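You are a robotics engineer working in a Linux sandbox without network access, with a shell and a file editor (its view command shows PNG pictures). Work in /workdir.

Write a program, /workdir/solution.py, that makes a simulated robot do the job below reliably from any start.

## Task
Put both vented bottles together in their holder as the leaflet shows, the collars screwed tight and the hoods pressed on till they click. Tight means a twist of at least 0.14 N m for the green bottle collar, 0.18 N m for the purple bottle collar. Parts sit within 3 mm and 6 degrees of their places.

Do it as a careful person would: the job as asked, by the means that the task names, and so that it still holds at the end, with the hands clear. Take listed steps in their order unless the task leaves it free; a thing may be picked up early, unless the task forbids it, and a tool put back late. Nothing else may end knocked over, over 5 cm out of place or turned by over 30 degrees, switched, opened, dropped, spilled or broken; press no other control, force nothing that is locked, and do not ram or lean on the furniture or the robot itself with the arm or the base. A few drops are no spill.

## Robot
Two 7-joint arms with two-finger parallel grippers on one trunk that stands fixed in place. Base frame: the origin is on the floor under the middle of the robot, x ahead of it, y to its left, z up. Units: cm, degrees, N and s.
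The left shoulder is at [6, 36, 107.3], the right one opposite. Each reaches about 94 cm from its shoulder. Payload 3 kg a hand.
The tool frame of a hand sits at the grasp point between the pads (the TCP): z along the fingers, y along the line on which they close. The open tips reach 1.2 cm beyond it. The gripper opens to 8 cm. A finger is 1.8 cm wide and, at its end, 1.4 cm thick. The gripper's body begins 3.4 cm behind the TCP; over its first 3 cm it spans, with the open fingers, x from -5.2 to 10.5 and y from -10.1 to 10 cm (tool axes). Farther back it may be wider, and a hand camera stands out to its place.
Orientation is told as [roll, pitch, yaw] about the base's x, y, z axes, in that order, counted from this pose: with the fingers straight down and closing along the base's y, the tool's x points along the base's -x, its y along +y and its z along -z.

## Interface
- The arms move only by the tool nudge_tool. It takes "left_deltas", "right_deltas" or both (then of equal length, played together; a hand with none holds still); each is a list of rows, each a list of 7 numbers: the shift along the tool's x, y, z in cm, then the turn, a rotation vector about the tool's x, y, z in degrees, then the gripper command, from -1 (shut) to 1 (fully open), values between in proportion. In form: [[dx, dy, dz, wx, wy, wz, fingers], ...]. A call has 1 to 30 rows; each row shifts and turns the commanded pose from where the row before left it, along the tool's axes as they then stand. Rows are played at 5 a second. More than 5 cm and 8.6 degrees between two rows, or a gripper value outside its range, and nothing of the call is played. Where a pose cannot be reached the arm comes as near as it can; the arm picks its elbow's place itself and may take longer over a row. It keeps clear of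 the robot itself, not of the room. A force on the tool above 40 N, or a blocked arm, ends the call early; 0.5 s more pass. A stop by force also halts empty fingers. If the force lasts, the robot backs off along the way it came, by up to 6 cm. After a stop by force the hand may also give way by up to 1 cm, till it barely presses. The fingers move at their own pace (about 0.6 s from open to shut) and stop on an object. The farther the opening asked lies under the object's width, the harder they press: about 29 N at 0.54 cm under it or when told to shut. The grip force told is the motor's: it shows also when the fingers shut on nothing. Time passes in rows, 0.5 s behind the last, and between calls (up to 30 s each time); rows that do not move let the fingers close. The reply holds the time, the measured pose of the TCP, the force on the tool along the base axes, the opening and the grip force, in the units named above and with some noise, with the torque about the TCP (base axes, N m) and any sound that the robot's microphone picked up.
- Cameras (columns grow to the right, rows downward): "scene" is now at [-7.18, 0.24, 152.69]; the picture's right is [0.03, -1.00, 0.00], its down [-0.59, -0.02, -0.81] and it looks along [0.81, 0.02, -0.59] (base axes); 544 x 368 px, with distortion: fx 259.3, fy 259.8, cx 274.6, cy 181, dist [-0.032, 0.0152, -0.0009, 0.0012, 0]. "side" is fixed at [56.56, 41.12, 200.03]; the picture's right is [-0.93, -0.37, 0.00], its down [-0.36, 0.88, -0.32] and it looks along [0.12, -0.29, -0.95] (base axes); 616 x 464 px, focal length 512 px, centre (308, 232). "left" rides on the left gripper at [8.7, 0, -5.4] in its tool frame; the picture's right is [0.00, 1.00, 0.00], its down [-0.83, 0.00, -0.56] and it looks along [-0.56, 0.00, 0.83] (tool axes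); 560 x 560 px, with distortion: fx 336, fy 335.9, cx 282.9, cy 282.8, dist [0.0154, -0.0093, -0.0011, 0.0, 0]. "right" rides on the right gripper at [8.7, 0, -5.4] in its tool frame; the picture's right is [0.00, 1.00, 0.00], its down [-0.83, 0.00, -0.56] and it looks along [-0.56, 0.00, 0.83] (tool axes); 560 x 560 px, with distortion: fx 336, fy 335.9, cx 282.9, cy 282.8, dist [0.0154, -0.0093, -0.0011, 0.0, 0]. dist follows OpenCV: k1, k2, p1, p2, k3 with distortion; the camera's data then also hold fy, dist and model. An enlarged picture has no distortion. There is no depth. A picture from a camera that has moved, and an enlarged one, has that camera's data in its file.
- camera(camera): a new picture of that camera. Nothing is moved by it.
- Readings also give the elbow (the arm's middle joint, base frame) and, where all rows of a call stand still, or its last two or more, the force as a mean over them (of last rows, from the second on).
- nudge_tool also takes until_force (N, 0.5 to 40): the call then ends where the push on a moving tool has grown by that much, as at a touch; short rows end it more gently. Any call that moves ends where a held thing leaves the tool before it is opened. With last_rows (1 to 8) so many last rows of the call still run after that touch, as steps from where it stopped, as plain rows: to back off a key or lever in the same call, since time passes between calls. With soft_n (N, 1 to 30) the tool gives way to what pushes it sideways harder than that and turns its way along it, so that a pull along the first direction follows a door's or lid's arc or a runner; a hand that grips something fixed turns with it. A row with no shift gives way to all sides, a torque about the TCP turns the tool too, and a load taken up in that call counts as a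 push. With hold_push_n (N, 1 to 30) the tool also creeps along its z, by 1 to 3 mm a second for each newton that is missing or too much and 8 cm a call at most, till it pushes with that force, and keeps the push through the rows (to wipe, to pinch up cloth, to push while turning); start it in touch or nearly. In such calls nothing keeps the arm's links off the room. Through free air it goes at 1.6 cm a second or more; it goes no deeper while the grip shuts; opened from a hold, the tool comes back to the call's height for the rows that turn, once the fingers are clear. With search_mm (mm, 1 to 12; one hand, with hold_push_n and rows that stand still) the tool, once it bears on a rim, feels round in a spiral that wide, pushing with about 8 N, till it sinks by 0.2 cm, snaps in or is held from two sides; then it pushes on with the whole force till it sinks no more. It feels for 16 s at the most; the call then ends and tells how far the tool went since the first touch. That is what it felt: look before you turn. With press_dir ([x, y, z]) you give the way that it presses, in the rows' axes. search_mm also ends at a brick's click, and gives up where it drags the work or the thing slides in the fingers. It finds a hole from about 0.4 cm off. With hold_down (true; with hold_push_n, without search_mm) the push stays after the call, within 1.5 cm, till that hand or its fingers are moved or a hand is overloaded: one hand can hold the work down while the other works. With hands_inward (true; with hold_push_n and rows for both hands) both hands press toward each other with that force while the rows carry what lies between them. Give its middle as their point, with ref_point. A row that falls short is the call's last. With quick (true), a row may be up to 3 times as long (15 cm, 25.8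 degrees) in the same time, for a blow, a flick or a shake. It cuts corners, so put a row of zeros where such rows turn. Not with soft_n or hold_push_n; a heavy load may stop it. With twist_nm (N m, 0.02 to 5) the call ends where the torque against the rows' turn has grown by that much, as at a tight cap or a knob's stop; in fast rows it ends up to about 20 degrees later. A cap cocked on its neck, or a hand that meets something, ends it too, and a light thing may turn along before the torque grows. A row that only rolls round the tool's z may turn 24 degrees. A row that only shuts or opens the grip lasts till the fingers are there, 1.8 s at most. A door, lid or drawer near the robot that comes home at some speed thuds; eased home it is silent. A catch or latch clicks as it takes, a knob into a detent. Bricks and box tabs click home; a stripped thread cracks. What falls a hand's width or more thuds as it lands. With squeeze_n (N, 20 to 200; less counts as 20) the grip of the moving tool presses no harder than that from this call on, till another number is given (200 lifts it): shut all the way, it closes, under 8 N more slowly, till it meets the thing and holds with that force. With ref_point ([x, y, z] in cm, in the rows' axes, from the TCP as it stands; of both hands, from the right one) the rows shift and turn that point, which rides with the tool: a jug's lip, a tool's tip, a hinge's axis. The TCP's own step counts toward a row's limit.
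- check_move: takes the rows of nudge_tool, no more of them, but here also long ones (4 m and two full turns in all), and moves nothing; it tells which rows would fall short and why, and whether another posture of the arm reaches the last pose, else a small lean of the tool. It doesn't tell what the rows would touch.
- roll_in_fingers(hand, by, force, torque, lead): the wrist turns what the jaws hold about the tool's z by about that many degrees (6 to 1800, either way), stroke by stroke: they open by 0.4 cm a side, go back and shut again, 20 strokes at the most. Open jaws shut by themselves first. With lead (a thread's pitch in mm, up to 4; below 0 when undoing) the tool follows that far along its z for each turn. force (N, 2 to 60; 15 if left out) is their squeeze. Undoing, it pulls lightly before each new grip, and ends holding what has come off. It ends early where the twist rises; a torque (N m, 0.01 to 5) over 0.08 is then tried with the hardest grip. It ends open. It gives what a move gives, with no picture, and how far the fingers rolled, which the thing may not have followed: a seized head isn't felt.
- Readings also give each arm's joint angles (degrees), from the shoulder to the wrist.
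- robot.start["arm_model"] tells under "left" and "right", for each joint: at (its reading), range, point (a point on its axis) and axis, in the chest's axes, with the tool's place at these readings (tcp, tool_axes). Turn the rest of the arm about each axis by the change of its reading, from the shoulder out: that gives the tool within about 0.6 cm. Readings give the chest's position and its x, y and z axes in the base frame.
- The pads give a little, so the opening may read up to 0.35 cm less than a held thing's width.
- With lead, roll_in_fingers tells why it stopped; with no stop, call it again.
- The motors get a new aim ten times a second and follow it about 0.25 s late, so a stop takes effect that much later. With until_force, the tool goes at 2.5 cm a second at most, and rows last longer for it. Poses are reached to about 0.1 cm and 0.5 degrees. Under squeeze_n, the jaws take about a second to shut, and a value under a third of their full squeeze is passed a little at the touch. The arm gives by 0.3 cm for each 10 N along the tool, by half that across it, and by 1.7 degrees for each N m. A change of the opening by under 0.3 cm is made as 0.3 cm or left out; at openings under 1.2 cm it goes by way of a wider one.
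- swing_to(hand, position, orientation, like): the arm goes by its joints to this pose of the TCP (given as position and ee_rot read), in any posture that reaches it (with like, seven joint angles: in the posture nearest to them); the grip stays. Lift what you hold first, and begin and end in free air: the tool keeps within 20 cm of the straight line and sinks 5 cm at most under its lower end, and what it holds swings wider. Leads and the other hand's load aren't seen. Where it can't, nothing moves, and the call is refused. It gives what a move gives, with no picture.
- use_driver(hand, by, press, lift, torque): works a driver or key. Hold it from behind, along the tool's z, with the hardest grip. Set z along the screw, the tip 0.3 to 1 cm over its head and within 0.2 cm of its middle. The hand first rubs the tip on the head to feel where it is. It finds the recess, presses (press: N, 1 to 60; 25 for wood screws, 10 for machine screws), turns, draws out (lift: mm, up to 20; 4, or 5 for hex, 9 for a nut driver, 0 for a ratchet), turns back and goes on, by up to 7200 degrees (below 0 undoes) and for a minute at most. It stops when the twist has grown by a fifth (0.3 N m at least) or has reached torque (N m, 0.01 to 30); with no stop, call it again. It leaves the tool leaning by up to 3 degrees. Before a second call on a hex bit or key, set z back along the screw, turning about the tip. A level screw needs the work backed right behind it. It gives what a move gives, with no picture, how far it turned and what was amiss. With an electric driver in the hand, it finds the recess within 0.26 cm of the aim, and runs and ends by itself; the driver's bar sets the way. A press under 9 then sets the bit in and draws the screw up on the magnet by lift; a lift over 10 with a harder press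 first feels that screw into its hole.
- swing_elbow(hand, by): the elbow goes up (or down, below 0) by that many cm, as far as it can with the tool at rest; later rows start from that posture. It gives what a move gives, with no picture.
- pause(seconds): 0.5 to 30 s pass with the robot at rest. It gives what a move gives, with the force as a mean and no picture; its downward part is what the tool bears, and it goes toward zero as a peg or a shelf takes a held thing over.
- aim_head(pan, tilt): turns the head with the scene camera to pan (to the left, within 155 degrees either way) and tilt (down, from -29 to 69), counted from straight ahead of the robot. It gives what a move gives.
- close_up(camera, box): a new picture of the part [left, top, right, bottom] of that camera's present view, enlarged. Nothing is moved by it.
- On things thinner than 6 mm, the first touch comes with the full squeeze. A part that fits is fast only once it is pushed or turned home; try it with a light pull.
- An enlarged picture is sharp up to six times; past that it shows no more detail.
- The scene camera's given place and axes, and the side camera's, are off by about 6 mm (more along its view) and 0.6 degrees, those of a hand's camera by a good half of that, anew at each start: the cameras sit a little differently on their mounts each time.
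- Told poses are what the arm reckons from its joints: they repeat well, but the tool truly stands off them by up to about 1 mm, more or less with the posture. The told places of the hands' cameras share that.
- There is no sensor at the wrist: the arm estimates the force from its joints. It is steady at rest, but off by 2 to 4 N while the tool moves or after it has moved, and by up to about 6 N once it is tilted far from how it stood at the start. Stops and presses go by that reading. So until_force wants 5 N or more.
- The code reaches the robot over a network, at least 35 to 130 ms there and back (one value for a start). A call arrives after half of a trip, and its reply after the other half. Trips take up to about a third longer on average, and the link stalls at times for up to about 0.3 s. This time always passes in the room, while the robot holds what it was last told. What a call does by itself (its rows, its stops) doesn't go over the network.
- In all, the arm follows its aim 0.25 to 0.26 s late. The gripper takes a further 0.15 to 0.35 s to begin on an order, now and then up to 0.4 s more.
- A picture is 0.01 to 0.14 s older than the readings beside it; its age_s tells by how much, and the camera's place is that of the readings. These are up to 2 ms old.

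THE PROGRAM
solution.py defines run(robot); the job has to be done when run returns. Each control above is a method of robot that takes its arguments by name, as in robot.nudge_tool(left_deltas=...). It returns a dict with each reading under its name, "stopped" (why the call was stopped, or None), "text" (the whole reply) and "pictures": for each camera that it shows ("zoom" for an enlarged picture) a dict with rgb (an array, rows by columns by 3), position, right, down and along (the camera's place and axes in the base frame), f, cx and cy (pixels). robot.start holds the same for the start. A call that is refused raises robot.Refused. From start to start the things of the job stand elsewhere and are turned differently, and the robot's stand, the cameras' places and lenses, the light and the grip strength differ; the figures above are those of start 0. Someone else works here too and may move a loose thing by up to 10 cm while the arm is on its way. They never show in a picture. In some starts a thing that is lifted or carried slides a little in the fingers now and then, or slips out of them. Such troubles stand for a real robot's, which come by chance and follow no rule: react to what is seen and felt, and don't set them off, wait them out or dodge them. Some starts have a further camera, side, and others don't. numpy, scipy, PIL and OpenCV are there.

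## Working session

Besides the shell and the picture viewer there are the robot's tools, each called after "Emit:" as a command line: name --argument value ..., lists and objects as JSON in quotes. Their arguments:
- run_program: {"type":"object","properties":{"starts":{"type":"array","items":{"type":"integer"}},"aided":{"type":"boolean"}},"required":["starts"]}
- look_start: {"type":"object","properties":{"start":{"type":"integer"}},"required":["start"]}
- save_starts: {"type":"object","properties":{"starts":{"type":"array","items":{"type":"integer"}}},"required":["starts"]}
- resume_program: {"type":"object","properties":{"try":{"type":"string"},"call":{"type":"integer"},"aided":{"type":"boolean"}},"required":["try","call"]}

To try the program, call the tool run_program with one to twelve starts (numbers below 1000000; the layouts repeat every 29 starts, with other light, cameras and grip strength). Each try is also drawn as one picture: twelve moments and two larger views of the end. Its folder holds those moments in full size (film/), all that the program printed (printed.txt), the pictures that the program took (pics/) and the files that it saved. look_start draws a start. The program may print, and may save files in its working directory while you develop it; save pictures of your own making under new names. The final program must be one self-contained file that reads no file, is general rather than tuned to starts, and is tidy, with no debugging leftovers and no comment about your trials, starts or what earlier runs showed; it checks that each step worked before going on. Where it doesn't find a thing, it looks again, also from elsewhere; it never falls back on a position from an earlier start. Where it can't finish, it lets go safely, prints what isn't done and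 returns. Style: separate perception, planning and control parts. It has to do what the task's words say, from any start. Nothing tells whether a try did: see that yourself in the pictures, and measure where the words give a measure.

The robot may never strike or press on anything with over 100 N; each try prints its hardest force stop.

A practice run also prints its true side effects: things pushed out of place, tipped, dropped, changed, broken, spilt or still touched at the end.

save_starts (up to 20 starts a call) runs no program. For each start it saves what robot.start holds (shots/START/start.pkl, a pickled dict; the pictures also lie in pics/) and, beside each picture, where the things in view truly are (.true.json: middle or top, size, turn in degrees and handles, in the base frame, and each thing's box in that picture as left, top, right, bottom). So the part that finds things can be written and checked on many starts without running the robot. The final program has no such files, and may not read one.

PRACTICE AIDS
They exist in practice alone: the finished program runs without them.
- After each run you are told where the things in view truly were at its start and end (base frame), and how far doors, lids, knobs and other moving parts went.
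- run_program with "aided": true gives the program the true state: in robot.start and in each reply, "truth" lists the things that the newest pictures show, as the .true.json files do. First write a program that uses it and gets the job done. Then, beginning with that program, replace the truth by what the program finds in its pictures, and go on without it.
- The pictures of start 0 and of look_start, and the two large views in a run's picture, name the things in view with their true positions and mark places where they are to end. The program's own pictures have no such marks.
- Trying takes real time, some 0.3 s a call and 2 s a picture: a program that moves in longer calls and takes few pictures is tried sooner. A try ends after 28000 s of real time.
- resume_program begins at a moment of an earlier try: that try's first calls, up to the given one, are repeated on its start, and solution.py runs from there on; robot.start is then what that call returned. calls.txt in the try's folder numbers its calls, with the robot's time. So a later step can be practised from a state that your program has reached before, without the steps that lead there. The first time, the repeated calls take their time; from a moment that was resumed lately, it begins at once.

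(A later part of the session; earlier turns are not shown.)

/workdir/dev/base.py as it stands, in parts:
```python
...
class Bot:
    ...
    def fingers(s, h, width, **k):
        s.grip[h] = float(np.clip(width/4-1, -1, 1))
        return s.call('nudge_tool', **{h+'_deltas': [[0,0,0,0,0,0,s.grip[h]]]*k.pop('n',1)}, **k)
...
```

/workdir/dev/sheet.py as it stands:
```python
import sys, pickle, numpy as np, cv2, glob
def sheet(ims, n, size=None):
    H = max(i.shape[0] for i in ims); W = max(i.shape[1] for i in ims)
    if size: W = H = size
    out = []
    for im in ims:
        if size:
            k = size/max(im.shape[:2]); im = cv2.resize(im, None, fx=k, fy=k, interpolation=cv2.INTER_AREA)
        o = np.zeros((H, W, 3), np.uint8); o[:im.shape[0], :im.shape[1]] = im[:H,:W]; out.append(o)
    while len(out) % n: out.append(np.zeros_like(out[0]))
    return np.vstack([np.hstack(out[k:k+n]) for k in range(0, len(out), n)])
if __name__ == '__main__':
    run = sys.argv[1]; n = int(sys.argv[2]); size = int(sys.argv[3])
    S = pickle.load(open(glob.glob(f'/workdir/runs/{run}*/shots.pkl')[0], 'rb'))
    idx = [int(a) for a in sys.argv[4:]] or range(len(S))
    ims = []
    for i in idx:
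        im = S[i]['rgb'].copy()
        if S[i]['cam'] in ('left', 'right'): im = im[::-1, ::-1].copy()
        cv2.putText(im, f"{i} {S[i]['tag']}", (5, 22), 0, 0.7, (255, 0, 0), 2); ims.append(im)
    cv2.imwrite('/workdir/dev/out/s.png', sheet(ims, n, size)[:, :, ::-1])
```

Emit:
run_program --starts '[2,3,4,5,6,7]' --aided true

```text
start 2: the program crashed; ended at 37 s after 52 calls; force stops 0; side effects: none; picture: runs/017_start2/film.png
truly, at the start (base frame, cm): twin bottle holder middle [73.3, 3.1, 92.8], turned -98.0 degrees; tall vented bottle middle [75.3, 28.3, 98.1], turned -90.0 degrees; wide vent tube middle [75.7, 36.3, 98.1], turned -180.0 degrees; wide latex teat middle [67.8, 20.2, 93.4], turned -180.0 degrees; short vented bottle middle [80.2, -23.2, 96.6], turned -95.0 degrees; narrow vent tube middle [80.1, -31.2, 96.6], turned 175.0 degrees; narrow latex teat middle [73.4, -14.6, 93.4], turned 175.0 degrees; green bottle collar middle [75.3, 19.8, 92.5], turned -180.0 degrees; green teat hood middle [67.3, 28.2, 93.6], turned -180.0 degrees; purple bottle collar middle [80.9, -14.7, 92.5], turned 175.0 degrees; purple teat hood middle [72.2, -22.5, 93.6], turned 175.0 degrees; short bottle rack middle [76.3, -22.4, 94.7], turned -95.0 degrees; tall bottle rack middle [71.3, 27.8, 96.2], turned -90.0 degrees
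truly, at the end (base frame, cm): twin bottle holder middle [73.3, 3.1, 92.8], turned -98.0 degrees; tall vented bottle middle [75.3, 28.3, 98.1], turned -90.0 degrees; wide vent tube middle [75.7, 36.3, 98.1], turned -180.0 degrees; wide latex teat middle [67.8, 20.2, 93.4], turned -180.0 degrees; short vented bottle middle [80.2, -23.2, 96.6], turned -95.0 degrees; narrow vent tube middle [80.1, -31.2, 96.6], turned 175.0 degrees; narrow latex teat middle [73.4, -14.6, 93.4], turned 175.0 degrees; green bottle collar middle [75.3, 19.8, 92.5], turned -180.0 degrees; green teat hood middle [67.3, 28.2, 93.6], turned -180.0 degrees; purple bottle collar middle [80.9, -14.7, 92.5], turned 175.0 degrees; purple teat hood middle [72.2, -22.5, 93.6], turned 175.0 degrees; short bottle rack middle [76.3, -22.4, 94.7], turned -95.0 degrees; coffee bean dish middle [94.0, -18.0, 93.3], turned -90.0 degrees; dark coffee pod middle [91.0, -34.0, 92.3], turned -90.0 degrees; puree pot middle [93.0, 5.0, 93.5], turned -90.0 degrees; mild coffee pod middle [91.0, -39.5, 92.3], turned -90.0 degrees
   > right hand out of reach, approached as far as the arm can: row 7 (row 7: the arm is stretched; short by 0.6 cm and 2.0 degrees)
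Traceback (most recent call last):
  File "solution.py", line 160, in run
    ref = view(b, h, T, yaw, lean, dist, roll)
  File "solution.py", line 149, in view
    b.go(h, (p, R), step=4.5, turn=8)
    ~~~~^^^^^^^^^^^^^^^^^^^^^^^^^^^^^
  File "solution.py", line 47, in go
    if 'out of reach' in r['text']: s.save(); raise RuntimeError('reach')
                                              ^^^^^^^^^^^^^^^^^^^^^^^^^^^
RuntimeError: reach

start 3: the program ran to its end; ended at 46 s after 67 calls; force stops 0; side effects: none; picture: runs/017_start3/film.png
truly, at the start (base frame, cm): twin bottle holder middle [78.8, 1.5, 92.8], turned -74.0 degrees; tall vented bottle middle [74.9, 28.1, 98.1], turned -93.0 degrees; wide vent tube middle [75.8, 36.0, 98.1], turned 177.0 degrees; wide latex teat middle [67.1, 20.4, 93.4], turned 177.0 degrees; short vented bottle middle [80.2, -25.0, 96.6], turned -88.0 degrees; narrow vent tube middle [81.0, -33.0, 96.6], turned -178.0 degrees; narrow latex teat middle [72.4, -17.3, 93.4], turned -178.0 degrees; green bottle collar middle [74.5, 19.6, 92.5], turned 177.0 degrees; green teat hood middle [66.9, 28.4, 93.6], turned 177.0 degrees; purple bottle collar middle [79.8, -16.5, 92.5], turned -178.0 degrees; purple teat hood middle [72.2, -25.3, 93.6], turned -178.0 degrees; short bottle rack middle [76.2, -24.7, 94.7], turned -88.0 degrees; tall bottle rack middle [70.9, 27.7, 96.2], turned -93.0 degrees
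truly, at the end (base frame, cm): twin bottle holder middle [78.8, 1.5, 92.8], turned -74.0 degrees; tall vented bottle middle [74.9, 28.1, 98.1], turned -93.0 degrees; wide vent tube middle [75.8, 36.0, 98.1], turned 177.0 degrees; wide latex teat middle [67.1, 20.4, 93.4], turned 177.0 degrees; short vented bottle middle [80.2, -25.0, 96.6], turned -88.0 degrees; narrow vent tube middle [81.0, -33.0, 96.6], turned -178.0 degrees; narrow latex teat middle [72.4, -17.3, 93.4], turned -178.0 degrees; green bottle collar middle [74.5, 19.6, 92.5], turned 177.0 degrees; green teat hood middle [66.9, 28.4, 93.6], turned 177.0 degrees; purple bottle collar middle [79.8, -16.5, 92.5], turned -178.0 degrees; purple teat hood middle [72.2, -25.3, 93.6], turned -178.0 degrees; tall bottle rack middle [70.9, 27.7, 96.2], turned -93.0 degrees; short bottle rack middle [76.2, -24.7, 94.7], turned -88.0 degrees

start 4: the program ran to its end; ended at 47 s after 67 calls; force stops 0; side effects: none; picture: runs/017_start4/film.png
truly, at the start (base frame, cm): twin bottle holder middle [78.1, 4.7, 92.8], turned -87.0 degrees; tall vented bottle middle [75.7, 29.3, 98.1], turned -89.0 degrees; wide vent tube middle [76.1, 37.3, 98.1], turned -179.0 degrees; wide latex teat middle [68.4, 21.2, 93.4], turned -179.0 degrees; short vented bottle middle [78.1, -21.5, 96.6], turned -87.0 degrees; narrow vent tube middle [79.0, -29.5, 96.6], turned -177.0 degrees; narrow latex teat middle [70.1, -14.0, 93.4], turned -177.0 degrees; green bottle collar middle [75.9, 20.8, 92.5], turned -179.0 degrees; green teat hood middle [67.7, 29.1, 93.6], turned -179.0 degrees; purple bottle collar middle [77.6, -13.1, 92.5], turned -177.0 degrees; purple teat hood middle [70.1,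 -22.0, 93.6], turned -177.0 degrees; tall bottle rack middle [71.8, 28.7, 96.2], turned -89.0 degrees; short bottle rack middle [74.0, -21.3, 94.7], turned -87.0 degrees; bottle leaflet middle [91.5, 38.5, 104.3], turned -90.0 degrees
truly, at the end (base frame, cm): twin bottle holder middle [78.1, 4.7, 92.8], turned -87.0 degrees; tall vented bottle middle [75.7, 29.3, 98.1], turned -89.0 degrees; wide vent tube middle [76.1, 37.3, 98.1], turned -179.0 degrees; wide latex teat middle [68.4, 21.2, 93.4], turned -179.0 degrees; short vented bottle middle [78.1, -21.5, 96.6], turned -87.0 degrees; narrow vent tube middle [79.0, -29.5, 96.6], turned -177.0 degrees; narrow latex teat middle [70.1, -14.0, 93.4], turned -177.0 degrees; green bottle collar middle [75.9, 20.8, 92.5], turned -179.0 degrees; green teat hood middle [67.7, 29.1, 93.6], turned -179.0 degrees; purple bottle collar middle [77.6, -13.1, 92.5], turned -177.0 degrees; purple teat hood middle [70.1, -22.0, 93.6], turned -177.0 degrees; tall bottle rack middle [71.8, 28.7, 96.2], turned -89.0 degrees; short bottle rack middle [74.0, -21.3, 94.7], turned -87.0 degrees

start 5: the program ran to its end; ended at 45 s after 67 calls; force stops 0; side effects: none; picture: runs/017_start5/film.png
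truly, at the start (base frame, cm): twin bottle holder middle [74.4, 2.9, 92.8], turned -92.0 degrees; tall vented bottle middle [75.6, 28.3, 98.1], turned -93.0 degrees; wide vent tube middle [76.5, 36.3, 98.1], turned 177.0 degrees; wide latex teat middle [67.7, 20.7, 93.4], turned 177.0 degrees; short vented bottle middle [79.2, -21.9, 96.6], turned -79.0 degrees; narrow vent tube middle [81.2, -29.6, 96.6], turned -169.0 degrees; narrow latex teat middle [70.4, -15.4, 93.4], turned -169.0 degrees; green bottle collar middle [75.2, 19.8, 92.5], turned 177.0 degrees; green teat hood middle [67.6, 28.7, 93.6], turned 177.0 degrees; purple bottle collar middle [77.6, -13.5, 92.5], turned -169.0 degrees; purple teat hood middle [71.4, -23.4, 93.6], turned -169.0 degrees; tall bottle rack middle [71.6, 28.0, 96.2], turned -93.0 degrees; short bottle rack middle [75.2, -22.1, 94.7], turned -79.0 degrees; bottle leaflet middle [91.5, 38.5, 104.3], turned -90.0 degrees
truly, at the end (base frame, cm): twin bottle holder middle [74.4, 2.9, 92.8], turned -92.0 degrees; tall vented bottle middle [75.6, 28.3, 98.1], turned -93.0 degrees; wide vent tube middle [76.5, 36.3, 98.1], turned 177.0 degrees; wide latex teat middle [67.7, 20.7, 93.4], turned 177.0 degrees; short vented bottle middle [79.2, -21.9, 96.6], turned -79.0 degrees; narrow vent tube middle [81.2, -29.6, 96.6], turned -169.0 degrees; narrow latex teat middle [70.4, -15.4, 93.4], turned -169.0 degrees; green bottle collar middle [75.2, 19.8, 92.5], turned 177.0 degrees; green teat hood middle [67.6, 28.7, 93.6], turned 177.0 degrees; purple bottle collar middle [77.6, -13.5, 92.5], turned -169.0 degrees; purple teat hood middle [71.4, -23.4, 93.6], turned -169.0 degrees; tall bottle rack middle [71.6, 28.0, 96.2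], turned -93.0 degrees; short bottle rack middle [75.2, -22.1, 94.7], turned -79.0 degrees

start 6: the program crashed; ended at 39 s after 52 calls; force stops 0; side effects: none; picture: runs/017_start6/film.png
truly, at the start (base frame, cm): twin bottle holder middle [78.6, 2.3, 92.8], turned -91.0 degrees; tall vented bottle middle [76.5, 29.0, 98.1], turned -90.0 degrees; wide vent tube middle [77.0, 37.0, 98.1], turned 180.0 degrees; wide latex teat middle [69.0, 21.0, 93.4], turned 180.0 degrees; short vented bottle middle [80.6, -25.6, 96.6], turned -89.0 degrees; narrow vent tube middle [81.2, -33.5, 96.6], turned -179.0 degrees; narrow latex teat middle [73.0, -17.6, 93.4], turned -179.0 degrees; green bottle collar middle [76.5, 20.5, 92.5], turned 180.0 degrees; green teat hood middle [68.5, 29.0, 93.6], turned 180.0 degrees; purple bottle collar middle [80.5, -17.1, 92.5], turned -179.0 degrees; purple teat hood middle [72.6, -25.6, 93.6], turned -179.0 degrees; tall bottle rack middle [72.5, 28.5, 96.2], turned -90.0 degrees; short bottle rack middle [76.6, -25.1, 94.7], turned -89.0 degrees; bottle leaflet middle [91.5, 38.5, 104.3], turned -90.0 degrees
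truly, at the end (base frame, cm): twin bottle holder middle [78.6, 2.3, 92.8], turned -91.0 degrees; tall vented bottle middle [76.5, 29.0, 98.1], turned -90.0 degrees; wide vent tube middle [77.0, 37.0, 98.1], turned 180.0 degrees; wide latex teat middle [69.0, 21.0, 93.4], turned 180.0 degrees; short vented bottle middle [80.6, -25.6, 96.6], turned -89.0 degrees; narrow vent tube middle [81.2, -33.5, 96.6], turned -179.0 degrees; narrow latex teat middle [73.0, -17.6, 93.4], turned -179.0 degrees; green bottle collar middle [76.5, 20.5, 92.5], turned 180.0 degrees; green teat hood middle [68.5, 29.0, 93.6], turned 180.0 degrees; purple bottle collar middle [80.5, -17.1, 92.5], turned -179.0 degrees; purple teat hood middle [72.6, -25.6, 93.6], turned -179.0 degrees; short bottle rack middle [76.6, -25.1, 94.7], turned -89.0 degrees; coffee bean dish middle [94.0, -18.0, 93.3], turned -90.0 degrees; dark coffee pod middle [91.0, -34.0, 92.3], turned -90.0 degrees; mild coffee pod middle [91.0, -39.5, 92.3], turned -90.0 degrees; tall bottle rack middle [72.5, 28.5, 96.2], turned -90.0 degrees
   > right hand out of reach, approached as far as the arm can: row 7 (row 7: the arm is stretched; short by 0.3 cm and 1.0 degrees)
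Traceback (most recent call last):
  File "solution.py", line 160, in run
    ref = view(b, h, T, yaw, lean, dist, roll)
  File "solution.py", line 149, in view
    b.go(h, (p, R), step=4.5, turn=8)
    ~~~~^^^^^^^^^^^^^^^^^^^^^^^^^^^^^
  File "solution.py", line 47, in go
    if 'out of reach' in r['text']: s.save(); raise RuntimeError('reach')
                                              ^^^^^^^^^^^^^^^^^^^^^^^^^^^
RuntimeError: reach

start 7: the program ran to its end; ended at 48 s after 67 calls; force stops 0; side effects: none; picture: runs/017_start7/film.png
truly, at the start (base frame, cm): twin bottle holder middle [76.6, 4.2, 92.8], turned -103.0 degrees; tall vented bottle middle [74.7, 30.8, 98.1], turned -90.0 degrees; wide vent tube middle [75.2, 38.8, 98.1], turned -180.0 degrees; wide latex teat middle [67.3, 22.8, 93.4], turned -180.0 degrees; short vented bottle middle [79.6, -21.9, 96.6], turned -83.0 degrees; narrow vent tube middle [81.0, -29.7, 96.6], turned -173.0 degrees; narrow latex teat middle [71.3, -14.8, 93.4], turned -173.0 degrees; green bottle collar middle [74.8, 22.3, 92.5], turned -180.0 degrees; green teat hood middle [66.7, 30.8, 93.6], turned -180.0 degrees; purple bottle collar middle [78.7, -13.4, 92.5], turned -173.0 degrees; purple teat hood middle [71.7, -22.8, 93.6], turned -173.0 degrees; short bottle rack middle [75.6, -21.8, 94.7], turned -83.0 degrees; tall bottle rack middle [70.7, 30.3, 96.2], turned -90.0 degrees
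truly, at the end (base frame, cm): twin bottle holder middle [76.6, 4.2, 92.8], turned -103.0 degrees; tall vented bottle middle [74.7, 30.8, 98.1], turned -90.0 degrees; wide vent tube middle [75.2, 38.8, 98.1], turned -180.0 degrees; wide latex teat middle [67.3, 22.8, 93.4], turned -180.0 degrees; short vented bottle middle [79.6, -21.9, 96.6], turned -83.0 degrees; narrow vent tube middle [81.0, -29.7, 96.6], turned -173.0 degrees; narrow latex teat middle [71.3, -14.8, 93.4], turned -173.0 degrees; green bottle collar middle [74.8, 22.3, 92.5], turned -180.0 degrees; green teat hood middle [66.7, 30.8, 93.6], turned -180.0 degrees; purple bottle collar middle [78.7, -13.4, 92.5], turned -173.0 degrees; purple teat hood middle [71.7, -22.8, 93.6], turned -173.0 degrees; tall bottle rack middle [70.7, 30.3, 96.2], turned -90.0 degrees; short bottle rack middle [75.6, -21.8, 94.7], turned -83.0 degrees
```

```bash
cd /workdir; sed -i "s#runs/{run}\*/shots.pkl#runs/{run}*/shots.pkl#" dev/sheet.py; python -c "
import pickle
S=pickle.load(open('runs/017_start5/shots.pkl','rb'))
print([(i,s['tag']) for i,s in enumerate(S) if s['tag'][0] in 'vsh' and s['tag'][:2]!='sh'])"; python dev/sheet.py 017_start5 4 420 3 4 5 11 12 18 19 21 22 23 29 30
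```

```text
[(0, 'start'), (1, 'start'), (2, 'start'), (3, 'v 0 0 0'), (4, 'v -55 5 0'), (5, 'v -25 28 0'), (11, 'v 45 20 0'), (12, 'v 10 -15 0'), (18, 'v 0 5 20'), (19, 'v -25 10 0'), (20, 'holder'), (21, 'v 0 0 0'), (22, 'v 55 5 0'), (23, 'v 25 28 0'), (29, 'v -45 20 0'), (30, 'v -10 -15 0'), (36, 'v 0 5 20'), (37, 'v 25 10 0'), (38, 'holder')]
```

View /workdir/dev/out/s.png

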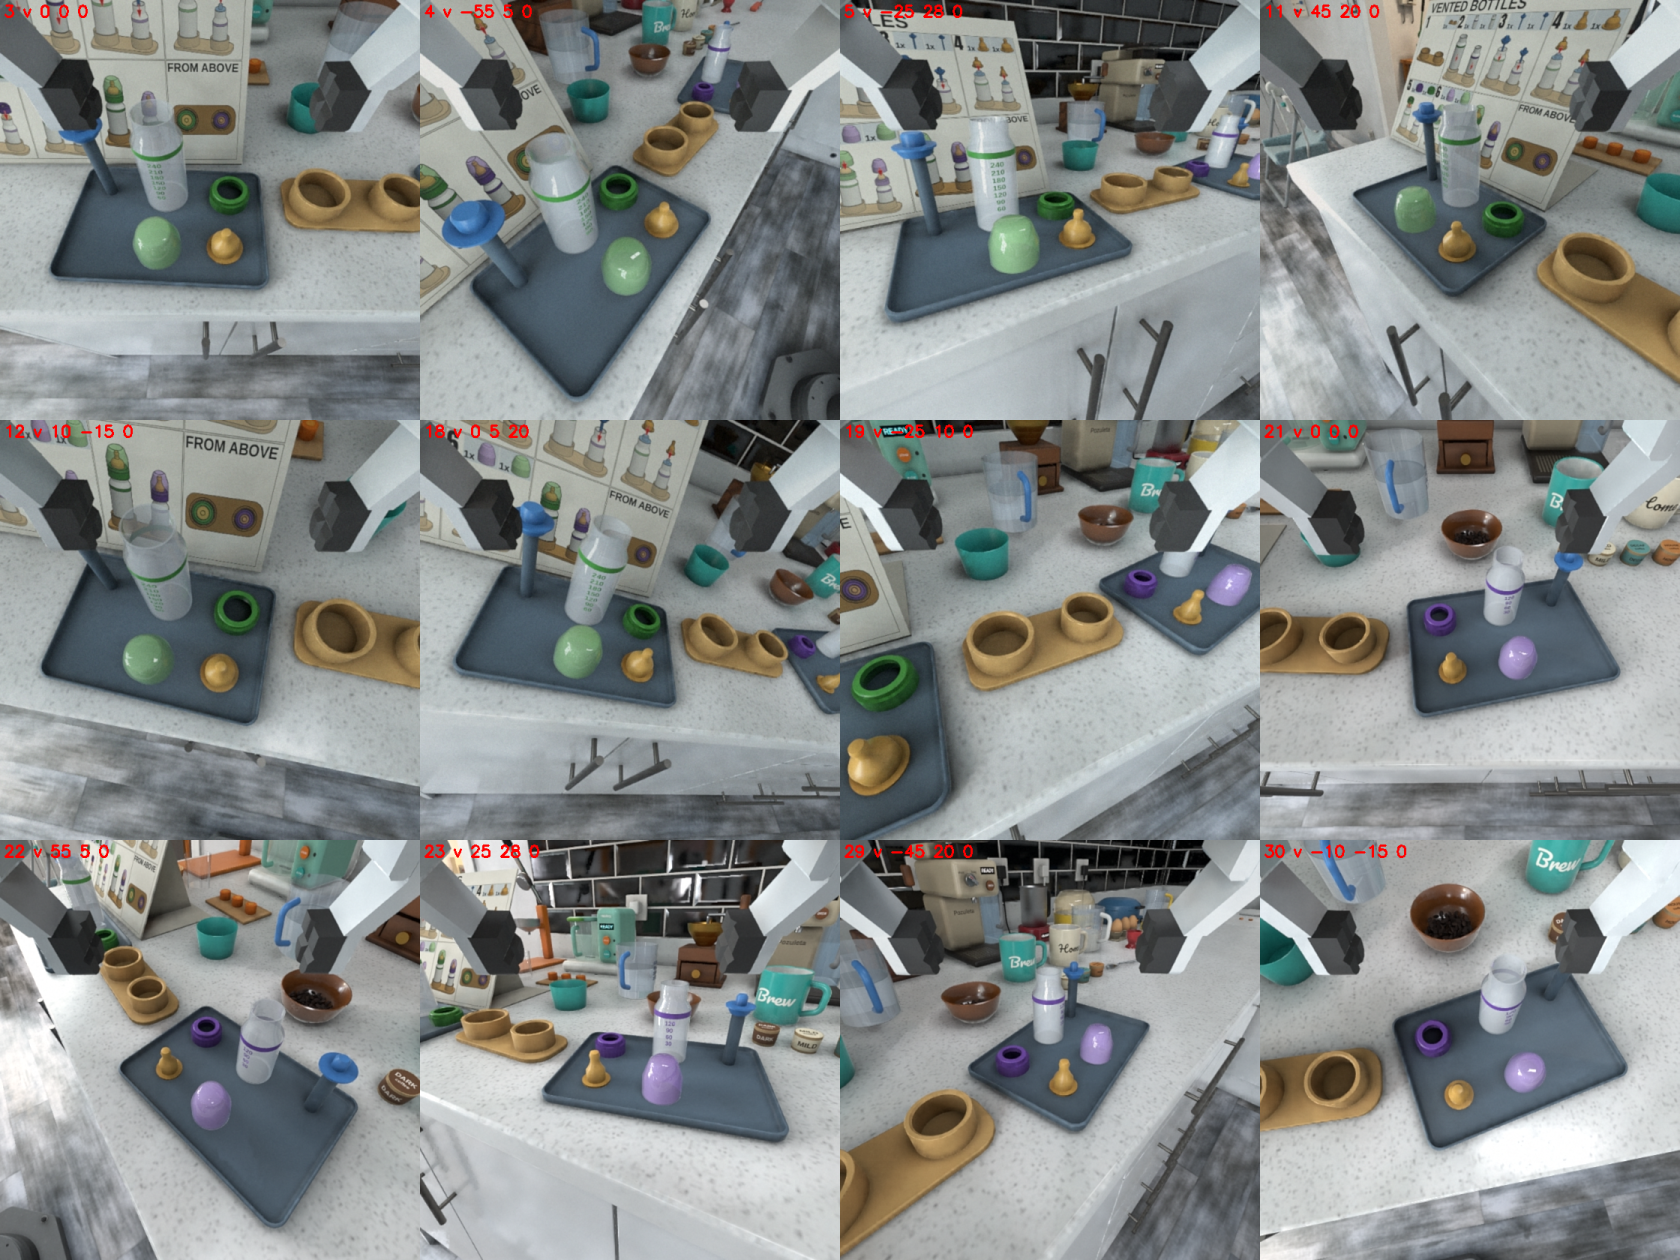

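```bash
cd /workdir; mkdir -p src; cat > src/a_head.py <<'EOF'
"""Assembles two vented baby bottles in their twin holder.

Perception fits models of the parts to pictures from the hand cameras.
Planning picks hand attitudes that are in reach and clear of everything seen.
Control carries out the leaflet's steps and checks each before the next.
Units: cm, degrees, N; base frame unless said otherwise.
"""
import copy

import cv2
import numpy as np
from scipy import ndimage
from scipy.spatial.transform import Rotation

UP = np.array([0.0, 0.0, 1.0])


def unit(v):
    return v / (np.linalg.norm(v, axis=-1, keepdims=True) + 1e-12)


def turned(rotvec):
    """Rotation matrix of a rotation vector in radians."""
    return Rotation.from_rotvec(rotvec).as_matrix()


def yawed(degrees):
    return turned(np.radians(degrees) * UP)


def angle_between(a, b):
    return float(np.degrees(np.arccos(np.clip(unit(a) @ unit(b), -1, 1))))


EOF
cat > src/c_see.py <<'EOF'
# ----------------------------------------------------------------------------
# Perception
# ----------------------------------------------------------------------------

class Mount:
    """How a camera truly sits, as a shift and a turn in its own axes."""

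    def __init__(self):
        self.offset = np.zeros(6)


class View:
    """One picture and the place of its camera."""

    def __init__(self, picture, mount, hand=None):
        self.rgb = np.asarray(picture["rgb"])
        self.mount = mount
        self.wobble = np.zeros(6)
        self.told_place = np.array(picture["position"], float)
        axes = np.array([picture[k] for k in ("right", "down", "along")], float).T
        self.told_axes = Rotation.from_matrix(axes).as_matrix()
        self.focal = np.array([picture["f"], picture.get("fy", picture["f"])], float)
        self.centre = np.array([picture["cx"], picture["cy"]], float) - PIXEL_ORIGIN
        self.dist = np.array(picture.get("dist", np.zeros(5)), float)
        self.size = np.array(self.rgb.shape[1::-1])
        self.hand = hand
        self.tone = cv2.GaussianBlur(self.rgb.astype(np.float32), (0, 0), 0.7)
        self.paints = {}
        self.update()
        self.blind = self._finger_mask()

    def update(self):
        offset = self.mount.offset + self.wobble
        self.place = self.told_place + self.told_axes @ offset[:3]
        self.axes = self.told_axes @ turned(offset[3:])

    def project(self, points):
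        local = (points - self.place) @ self.axes
        xy = np.clip(local[..., :2] / np.maximum(local[..., 2:], 0.5), -1.4, 1.4)
        x, y = xy[..., 0], xy[..., 1]
        k1, k2, p1, p2, k3 = self.dist
        rr = x * x + y * y
        gain = 1 + rr * (k1 + rr * (k2 + rr * k3))
        bent = np.stack([x * gain + 2 * p1 * x * y + p2 * (rr + 2 * x * x),
                         y * gain + p1 * (rr + 2 * y * y) + 2 * p2 * x * y], -1)
        return bent * self.focal + self.centre

    def scale(self, point):
        """Pixels per cm at this point."""
        return self.focal[0] / max((point - self.place) @ self.axes[:, 2], 2.0)

    def shows(self, pixels, margin=3):
        """Which pixels lie in the picture and beside the fingers."""
        inside = np.all((pixels > margin) & (pixels < self.size - 1 - margin), -1)
        at = np.clip(pixels, 0, self.size - 1).astype(int)
        return inside & (self.blind[at[..., 1], at[..., 0]] == 0)

    def _finger_mask(self):
        mask = np.zeros(self.rgb.shape[:2], np.uint8)
        if self.hand is not None:
            place, axes, opening = self.hand
            for side in (1, -1):
                for block in FINGER_BLOCKS:
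                    corners = (block + [0, opening / 2, 0]) * [1, side, 1]
                    pixels = self.project(place + corners @ axes.T)
                    cv2.fillConvexPoly(mask, cv2.convexHull(pixels.astype(np.int32)), 1)
        return mask


def sample(image, pixels):
    """Bilinear values of an image at an array of pixels."""
    flat = pixels.reshape(-1, 2).astype(np.float32)
    count = len(flat)
    flat = np.vstack([flat, np.zeros((1024 - count % 1024, 2), np.float32)]).reshape(-1, 1024, 2)
    values = cv2.remap(image, flat, None, cv2.INTER_LINEAR, borderMode=cv2.BORDER_REPLICATE)
    return values.reshape(-1, *image.shape[2:])[:count].reshape(pixels.shape[:-1] + image.shape[2:])
EOF
cat > dev/data.py <<'EOF'
import pickle, glob, numpy as np
from scipy.spatial.transform import Rotation as Rot
def load(run): return pickle.load(open(glob.glob(f'/workdir/runs/{run}*/shots.pkl')[0], 'rb'))
def truth_of(S):
    T = {}
    for s in S:
        for t in s.get('truth') or []: T.setdefault(t['name'], t)
    return T
def hand_of(s):
    h = s['cam']
    if h not in ('left', 'right'): return None
    r = s['read']
    return np.array(r[h+'_position']), Rot.from_euler('xyz', r[h+'_ee_rot'], degrees=True).as_matrix() @ np.diag([-1., 1, -1]), r[h+'_grip_width']
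EOF
python - <<'EOF'
import sys; sys.path.insert(0,'/workdir/dev')
from data import *
S=load('017_start5'); T=truth_of(S)
for k,t in T.items(): print(k,{a:b for a,b in t.items() if a not in('name','box')})
for i in (3,5,6,7):
    s=S[i]; print({k:v for k,v in s.items() if k not in('rgb','truth','read')})
    p,R,w=hand_of(s); print(R.T@(s['position']-p), R.T@s['along'])
EOF
```

```text
twin bottle holder {'centre': [74.4, 2.9, 92.8], 'size': [19.0, 8.4, 3.6], 'yaw': -92.0, 'tilt': 0, 'foot_top_z': [91.0, 94.6]}
tall vented bottle {'centre': [75.6, 28.3, 98.1], 'size': [5.6, 5.6, 13.5], 'yaw': -93.0, 'tilt': 0, 'foot_top_z': [91.4, 104.9]}
wide vent tube {'centre': [76.5, 36.3, 98.1], 'size': [4.4, 4.4, 11.6], 'yaw': 177.0, 'tilt': 0, 'foot_top_z': [92.3, 103.9]}
wide latex teat {'centre': [67.7, 20.7, 93.4], 'size': [4.4, 4.4, 4.0], 'yaw': 177.0, 'tilt': 0, 'foot_top_z': [91.4, 95.4]}
short vented bottle {'centre': [79.2, -21.9, 96.6], 'size': [4.6, 4.6, 10.5], 'yaw': -79.0, 'tilt': 0, 'foot_top_z': [91.4, 101.9]}
narrow vent tube {'centre': [81.2, -29.6, 96.6], 'size': [3.4, 3.4, 8.6], 'yaw': -169.0, 'tilt': 0, 'foot_top_z': [92.3, 100.9]}
narrow latex teat {'centre': [70.4, -15.4, 93.4], 'size': [3.4, 3.4, 4.0], 'yaw': -169.0, 'tilt': 0, 'foot_top_z': [91.4, 95.4]}
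green bottle collar {'centre': [75.2, 19.8, 92.5], 'size': [5.4, 5.4, 2.2], 'yaw': 177.0, 'tilt': 0, 'foot_top_z': [91.4, 93.6]}
green teat hood {'centre': [67.6, 28.7, 93.6], 'size': [5.4, 5.4, 4.5], 'yaw': 177.0, 'tilt': 0, 'foot_top_z': [91.4, 95.9]}
purple bottle collar {'centre': [77.6, -13.5, 92.5], 'size': [4.4, 4.4, 2.2], 'yaw': -169.0, 'tilt': 0, 'foot_top_z': [91.4, 93.6]}
purple teat hood {'centre': [71.4, -23.4, 93.6], 'size': [4.4, 4.4, 4.5], 'yaw': -169.0, 'tilt': 0, 'foot_top_z': [91.4, 95.9]}
tall bottle rack {'centre': [71.6, 28.0, 96.2], 'size': [25.0, 17.0, 10.5], 'yaw': -93.0, 'tilt': 0, 'foot_top_z': [91.0, 101.5]}
short bottle rack {'centre': [75.2, -22.1, 94.7], 'size': [25.0, 17.0, 7.5], 'yaw': -79.0, 'tilt': 0, 'foot_top_z': [91.0, 98.5]}
bottle leaflet {'centre': [91.5, 38.5, 104.3], 'size': [42.0, 19.3, 26.5], 'yaw': -90.0, 'tilt': 0, 'foot_top_z': [91.0, 117.5]}
puree pot {'centre': [93.0, 5.0, 93.5], 'size': [8.0, 8.0, 5.0], 'yaw': -90.0, 'tilt': 0, 'foot_top_z': [91.0, 96.0]}
coffee bean dish {'centre': [94.0, -18.0, 93.3], 'size': [10.0, 9.5, 4.6], 'yaw': -90.0, 'tilt': 0, 'foot_top_z': [91.0, 95.6]}
dark coffee pod {'centre': [91.0, -34.0, 92.3], 'size': [3.6, 3.4, 2.7], 'yaw': -90.0, 'tilt': 0, 'foot_top_z': [91.0, 93.7]}
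mild coffee pod {'centre': [91.0, -39.5, 92.3], 'size': [3.6, 3.4, 2.7], 'yaw': -90.0, 'tilt': 0, 'foot_top_z': [91.0, 93.7]}
decaf coffee pod {'centre': [91.0, -45.0, 92.3], 'size': [3.6, 3.4, 2.7], 'yaw': -90.0, 'tilt': 0, 'foot_top_z': [91.0, 93.7]}
water jug {'centre': [105.0, -5.0, 97.0], 'size': [13.9, 9.5, 12.0], 'yaw': 0.0, 'tilt': 0, 'foot_top_z': [91.0, 103.0]}
{'position': array([ 53.6 ,  23.06, 120.48]), 'right': array([-6.e-04,  1.e+00, -1.e-03]), 'down': array([0.8278, 0.001 , 0.561 ]), 'along': array([ 5.610e-01, -5.000e-04, -8.278e-01]), 'f': 336.0, 'cx': 282.9, 'cy': 282.8, 'fy': 335.9, 'dist': array([ 0.0154, -0.0093, -0.0011,  0.    ,  0.    ]), 'model': 'radial', 'age_s': 0.018, 'tag': 'v 0 0 0', 'cam': 'left'}
[ 8.64948143  0.03       -5.42491208] [-5.62443928e-01 -5.00000000e-04  8.26819610e-01]
{'position': array([ 45.13,  35.35, 109.36]), 'right': array([0.4217, 0.9067, 0.0032]), 'down': array([ 0.4201, -0.1985,  0.8855]), 'along': array([ 0.8036, -0.3721, -0.4647]), 'f': 336.0, 'cx': 282.9, 'cy': 282.8, 'fy': 335.9, 'dist': array([ 0.0154, -0.0093, -0.0011,  0.    ,  0.    ]), 'model': 'radial', 'age_s': 0.032, 'tag': 'v -25 28 0', 'cam': 'left'}
[ 8.6449866   0.01496808 -5.39817401] [-0.56229677  0.0010376   0.82704215]
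{'position': array([ 45.13,  35.35, 109.36]), 'right': array([0.4217, 0.9067, 0.0032]), 'down': array([ 0.4202, -0.1985,  0.8855]), 'along': array([ 0.8036, -0.3721, -0.4647]), 'f': 897.0, 'cx': 104.1, 'cy': 164.6, 'age_s': 0.022, 'tag': 'tall vented bottle', 'cam': 'left'}
[ 8.6449866   0.01496808 -5.39817401] [-0.56229677  0.0010376   0.82704215]
{'position': array([ 45.13,  35.35, 109.36]), 'right': array([0.4218, 0.9067, 0.0032]), 'down': array([ 0.4202, -0.1985,  0.8855]), 'along': array([ 0.8035, -0.3721, -0.4647]), 'f': 2448.6, 'cx': -944.1, 'cy': -329.1, 'age_s': 0.036, 'tag': 'wide vent tube', 'cam': 'left'}
[ 8.6449866   0.01496808 -5.39817401] [-0.56221689  0.00099533  0.82699935]
```

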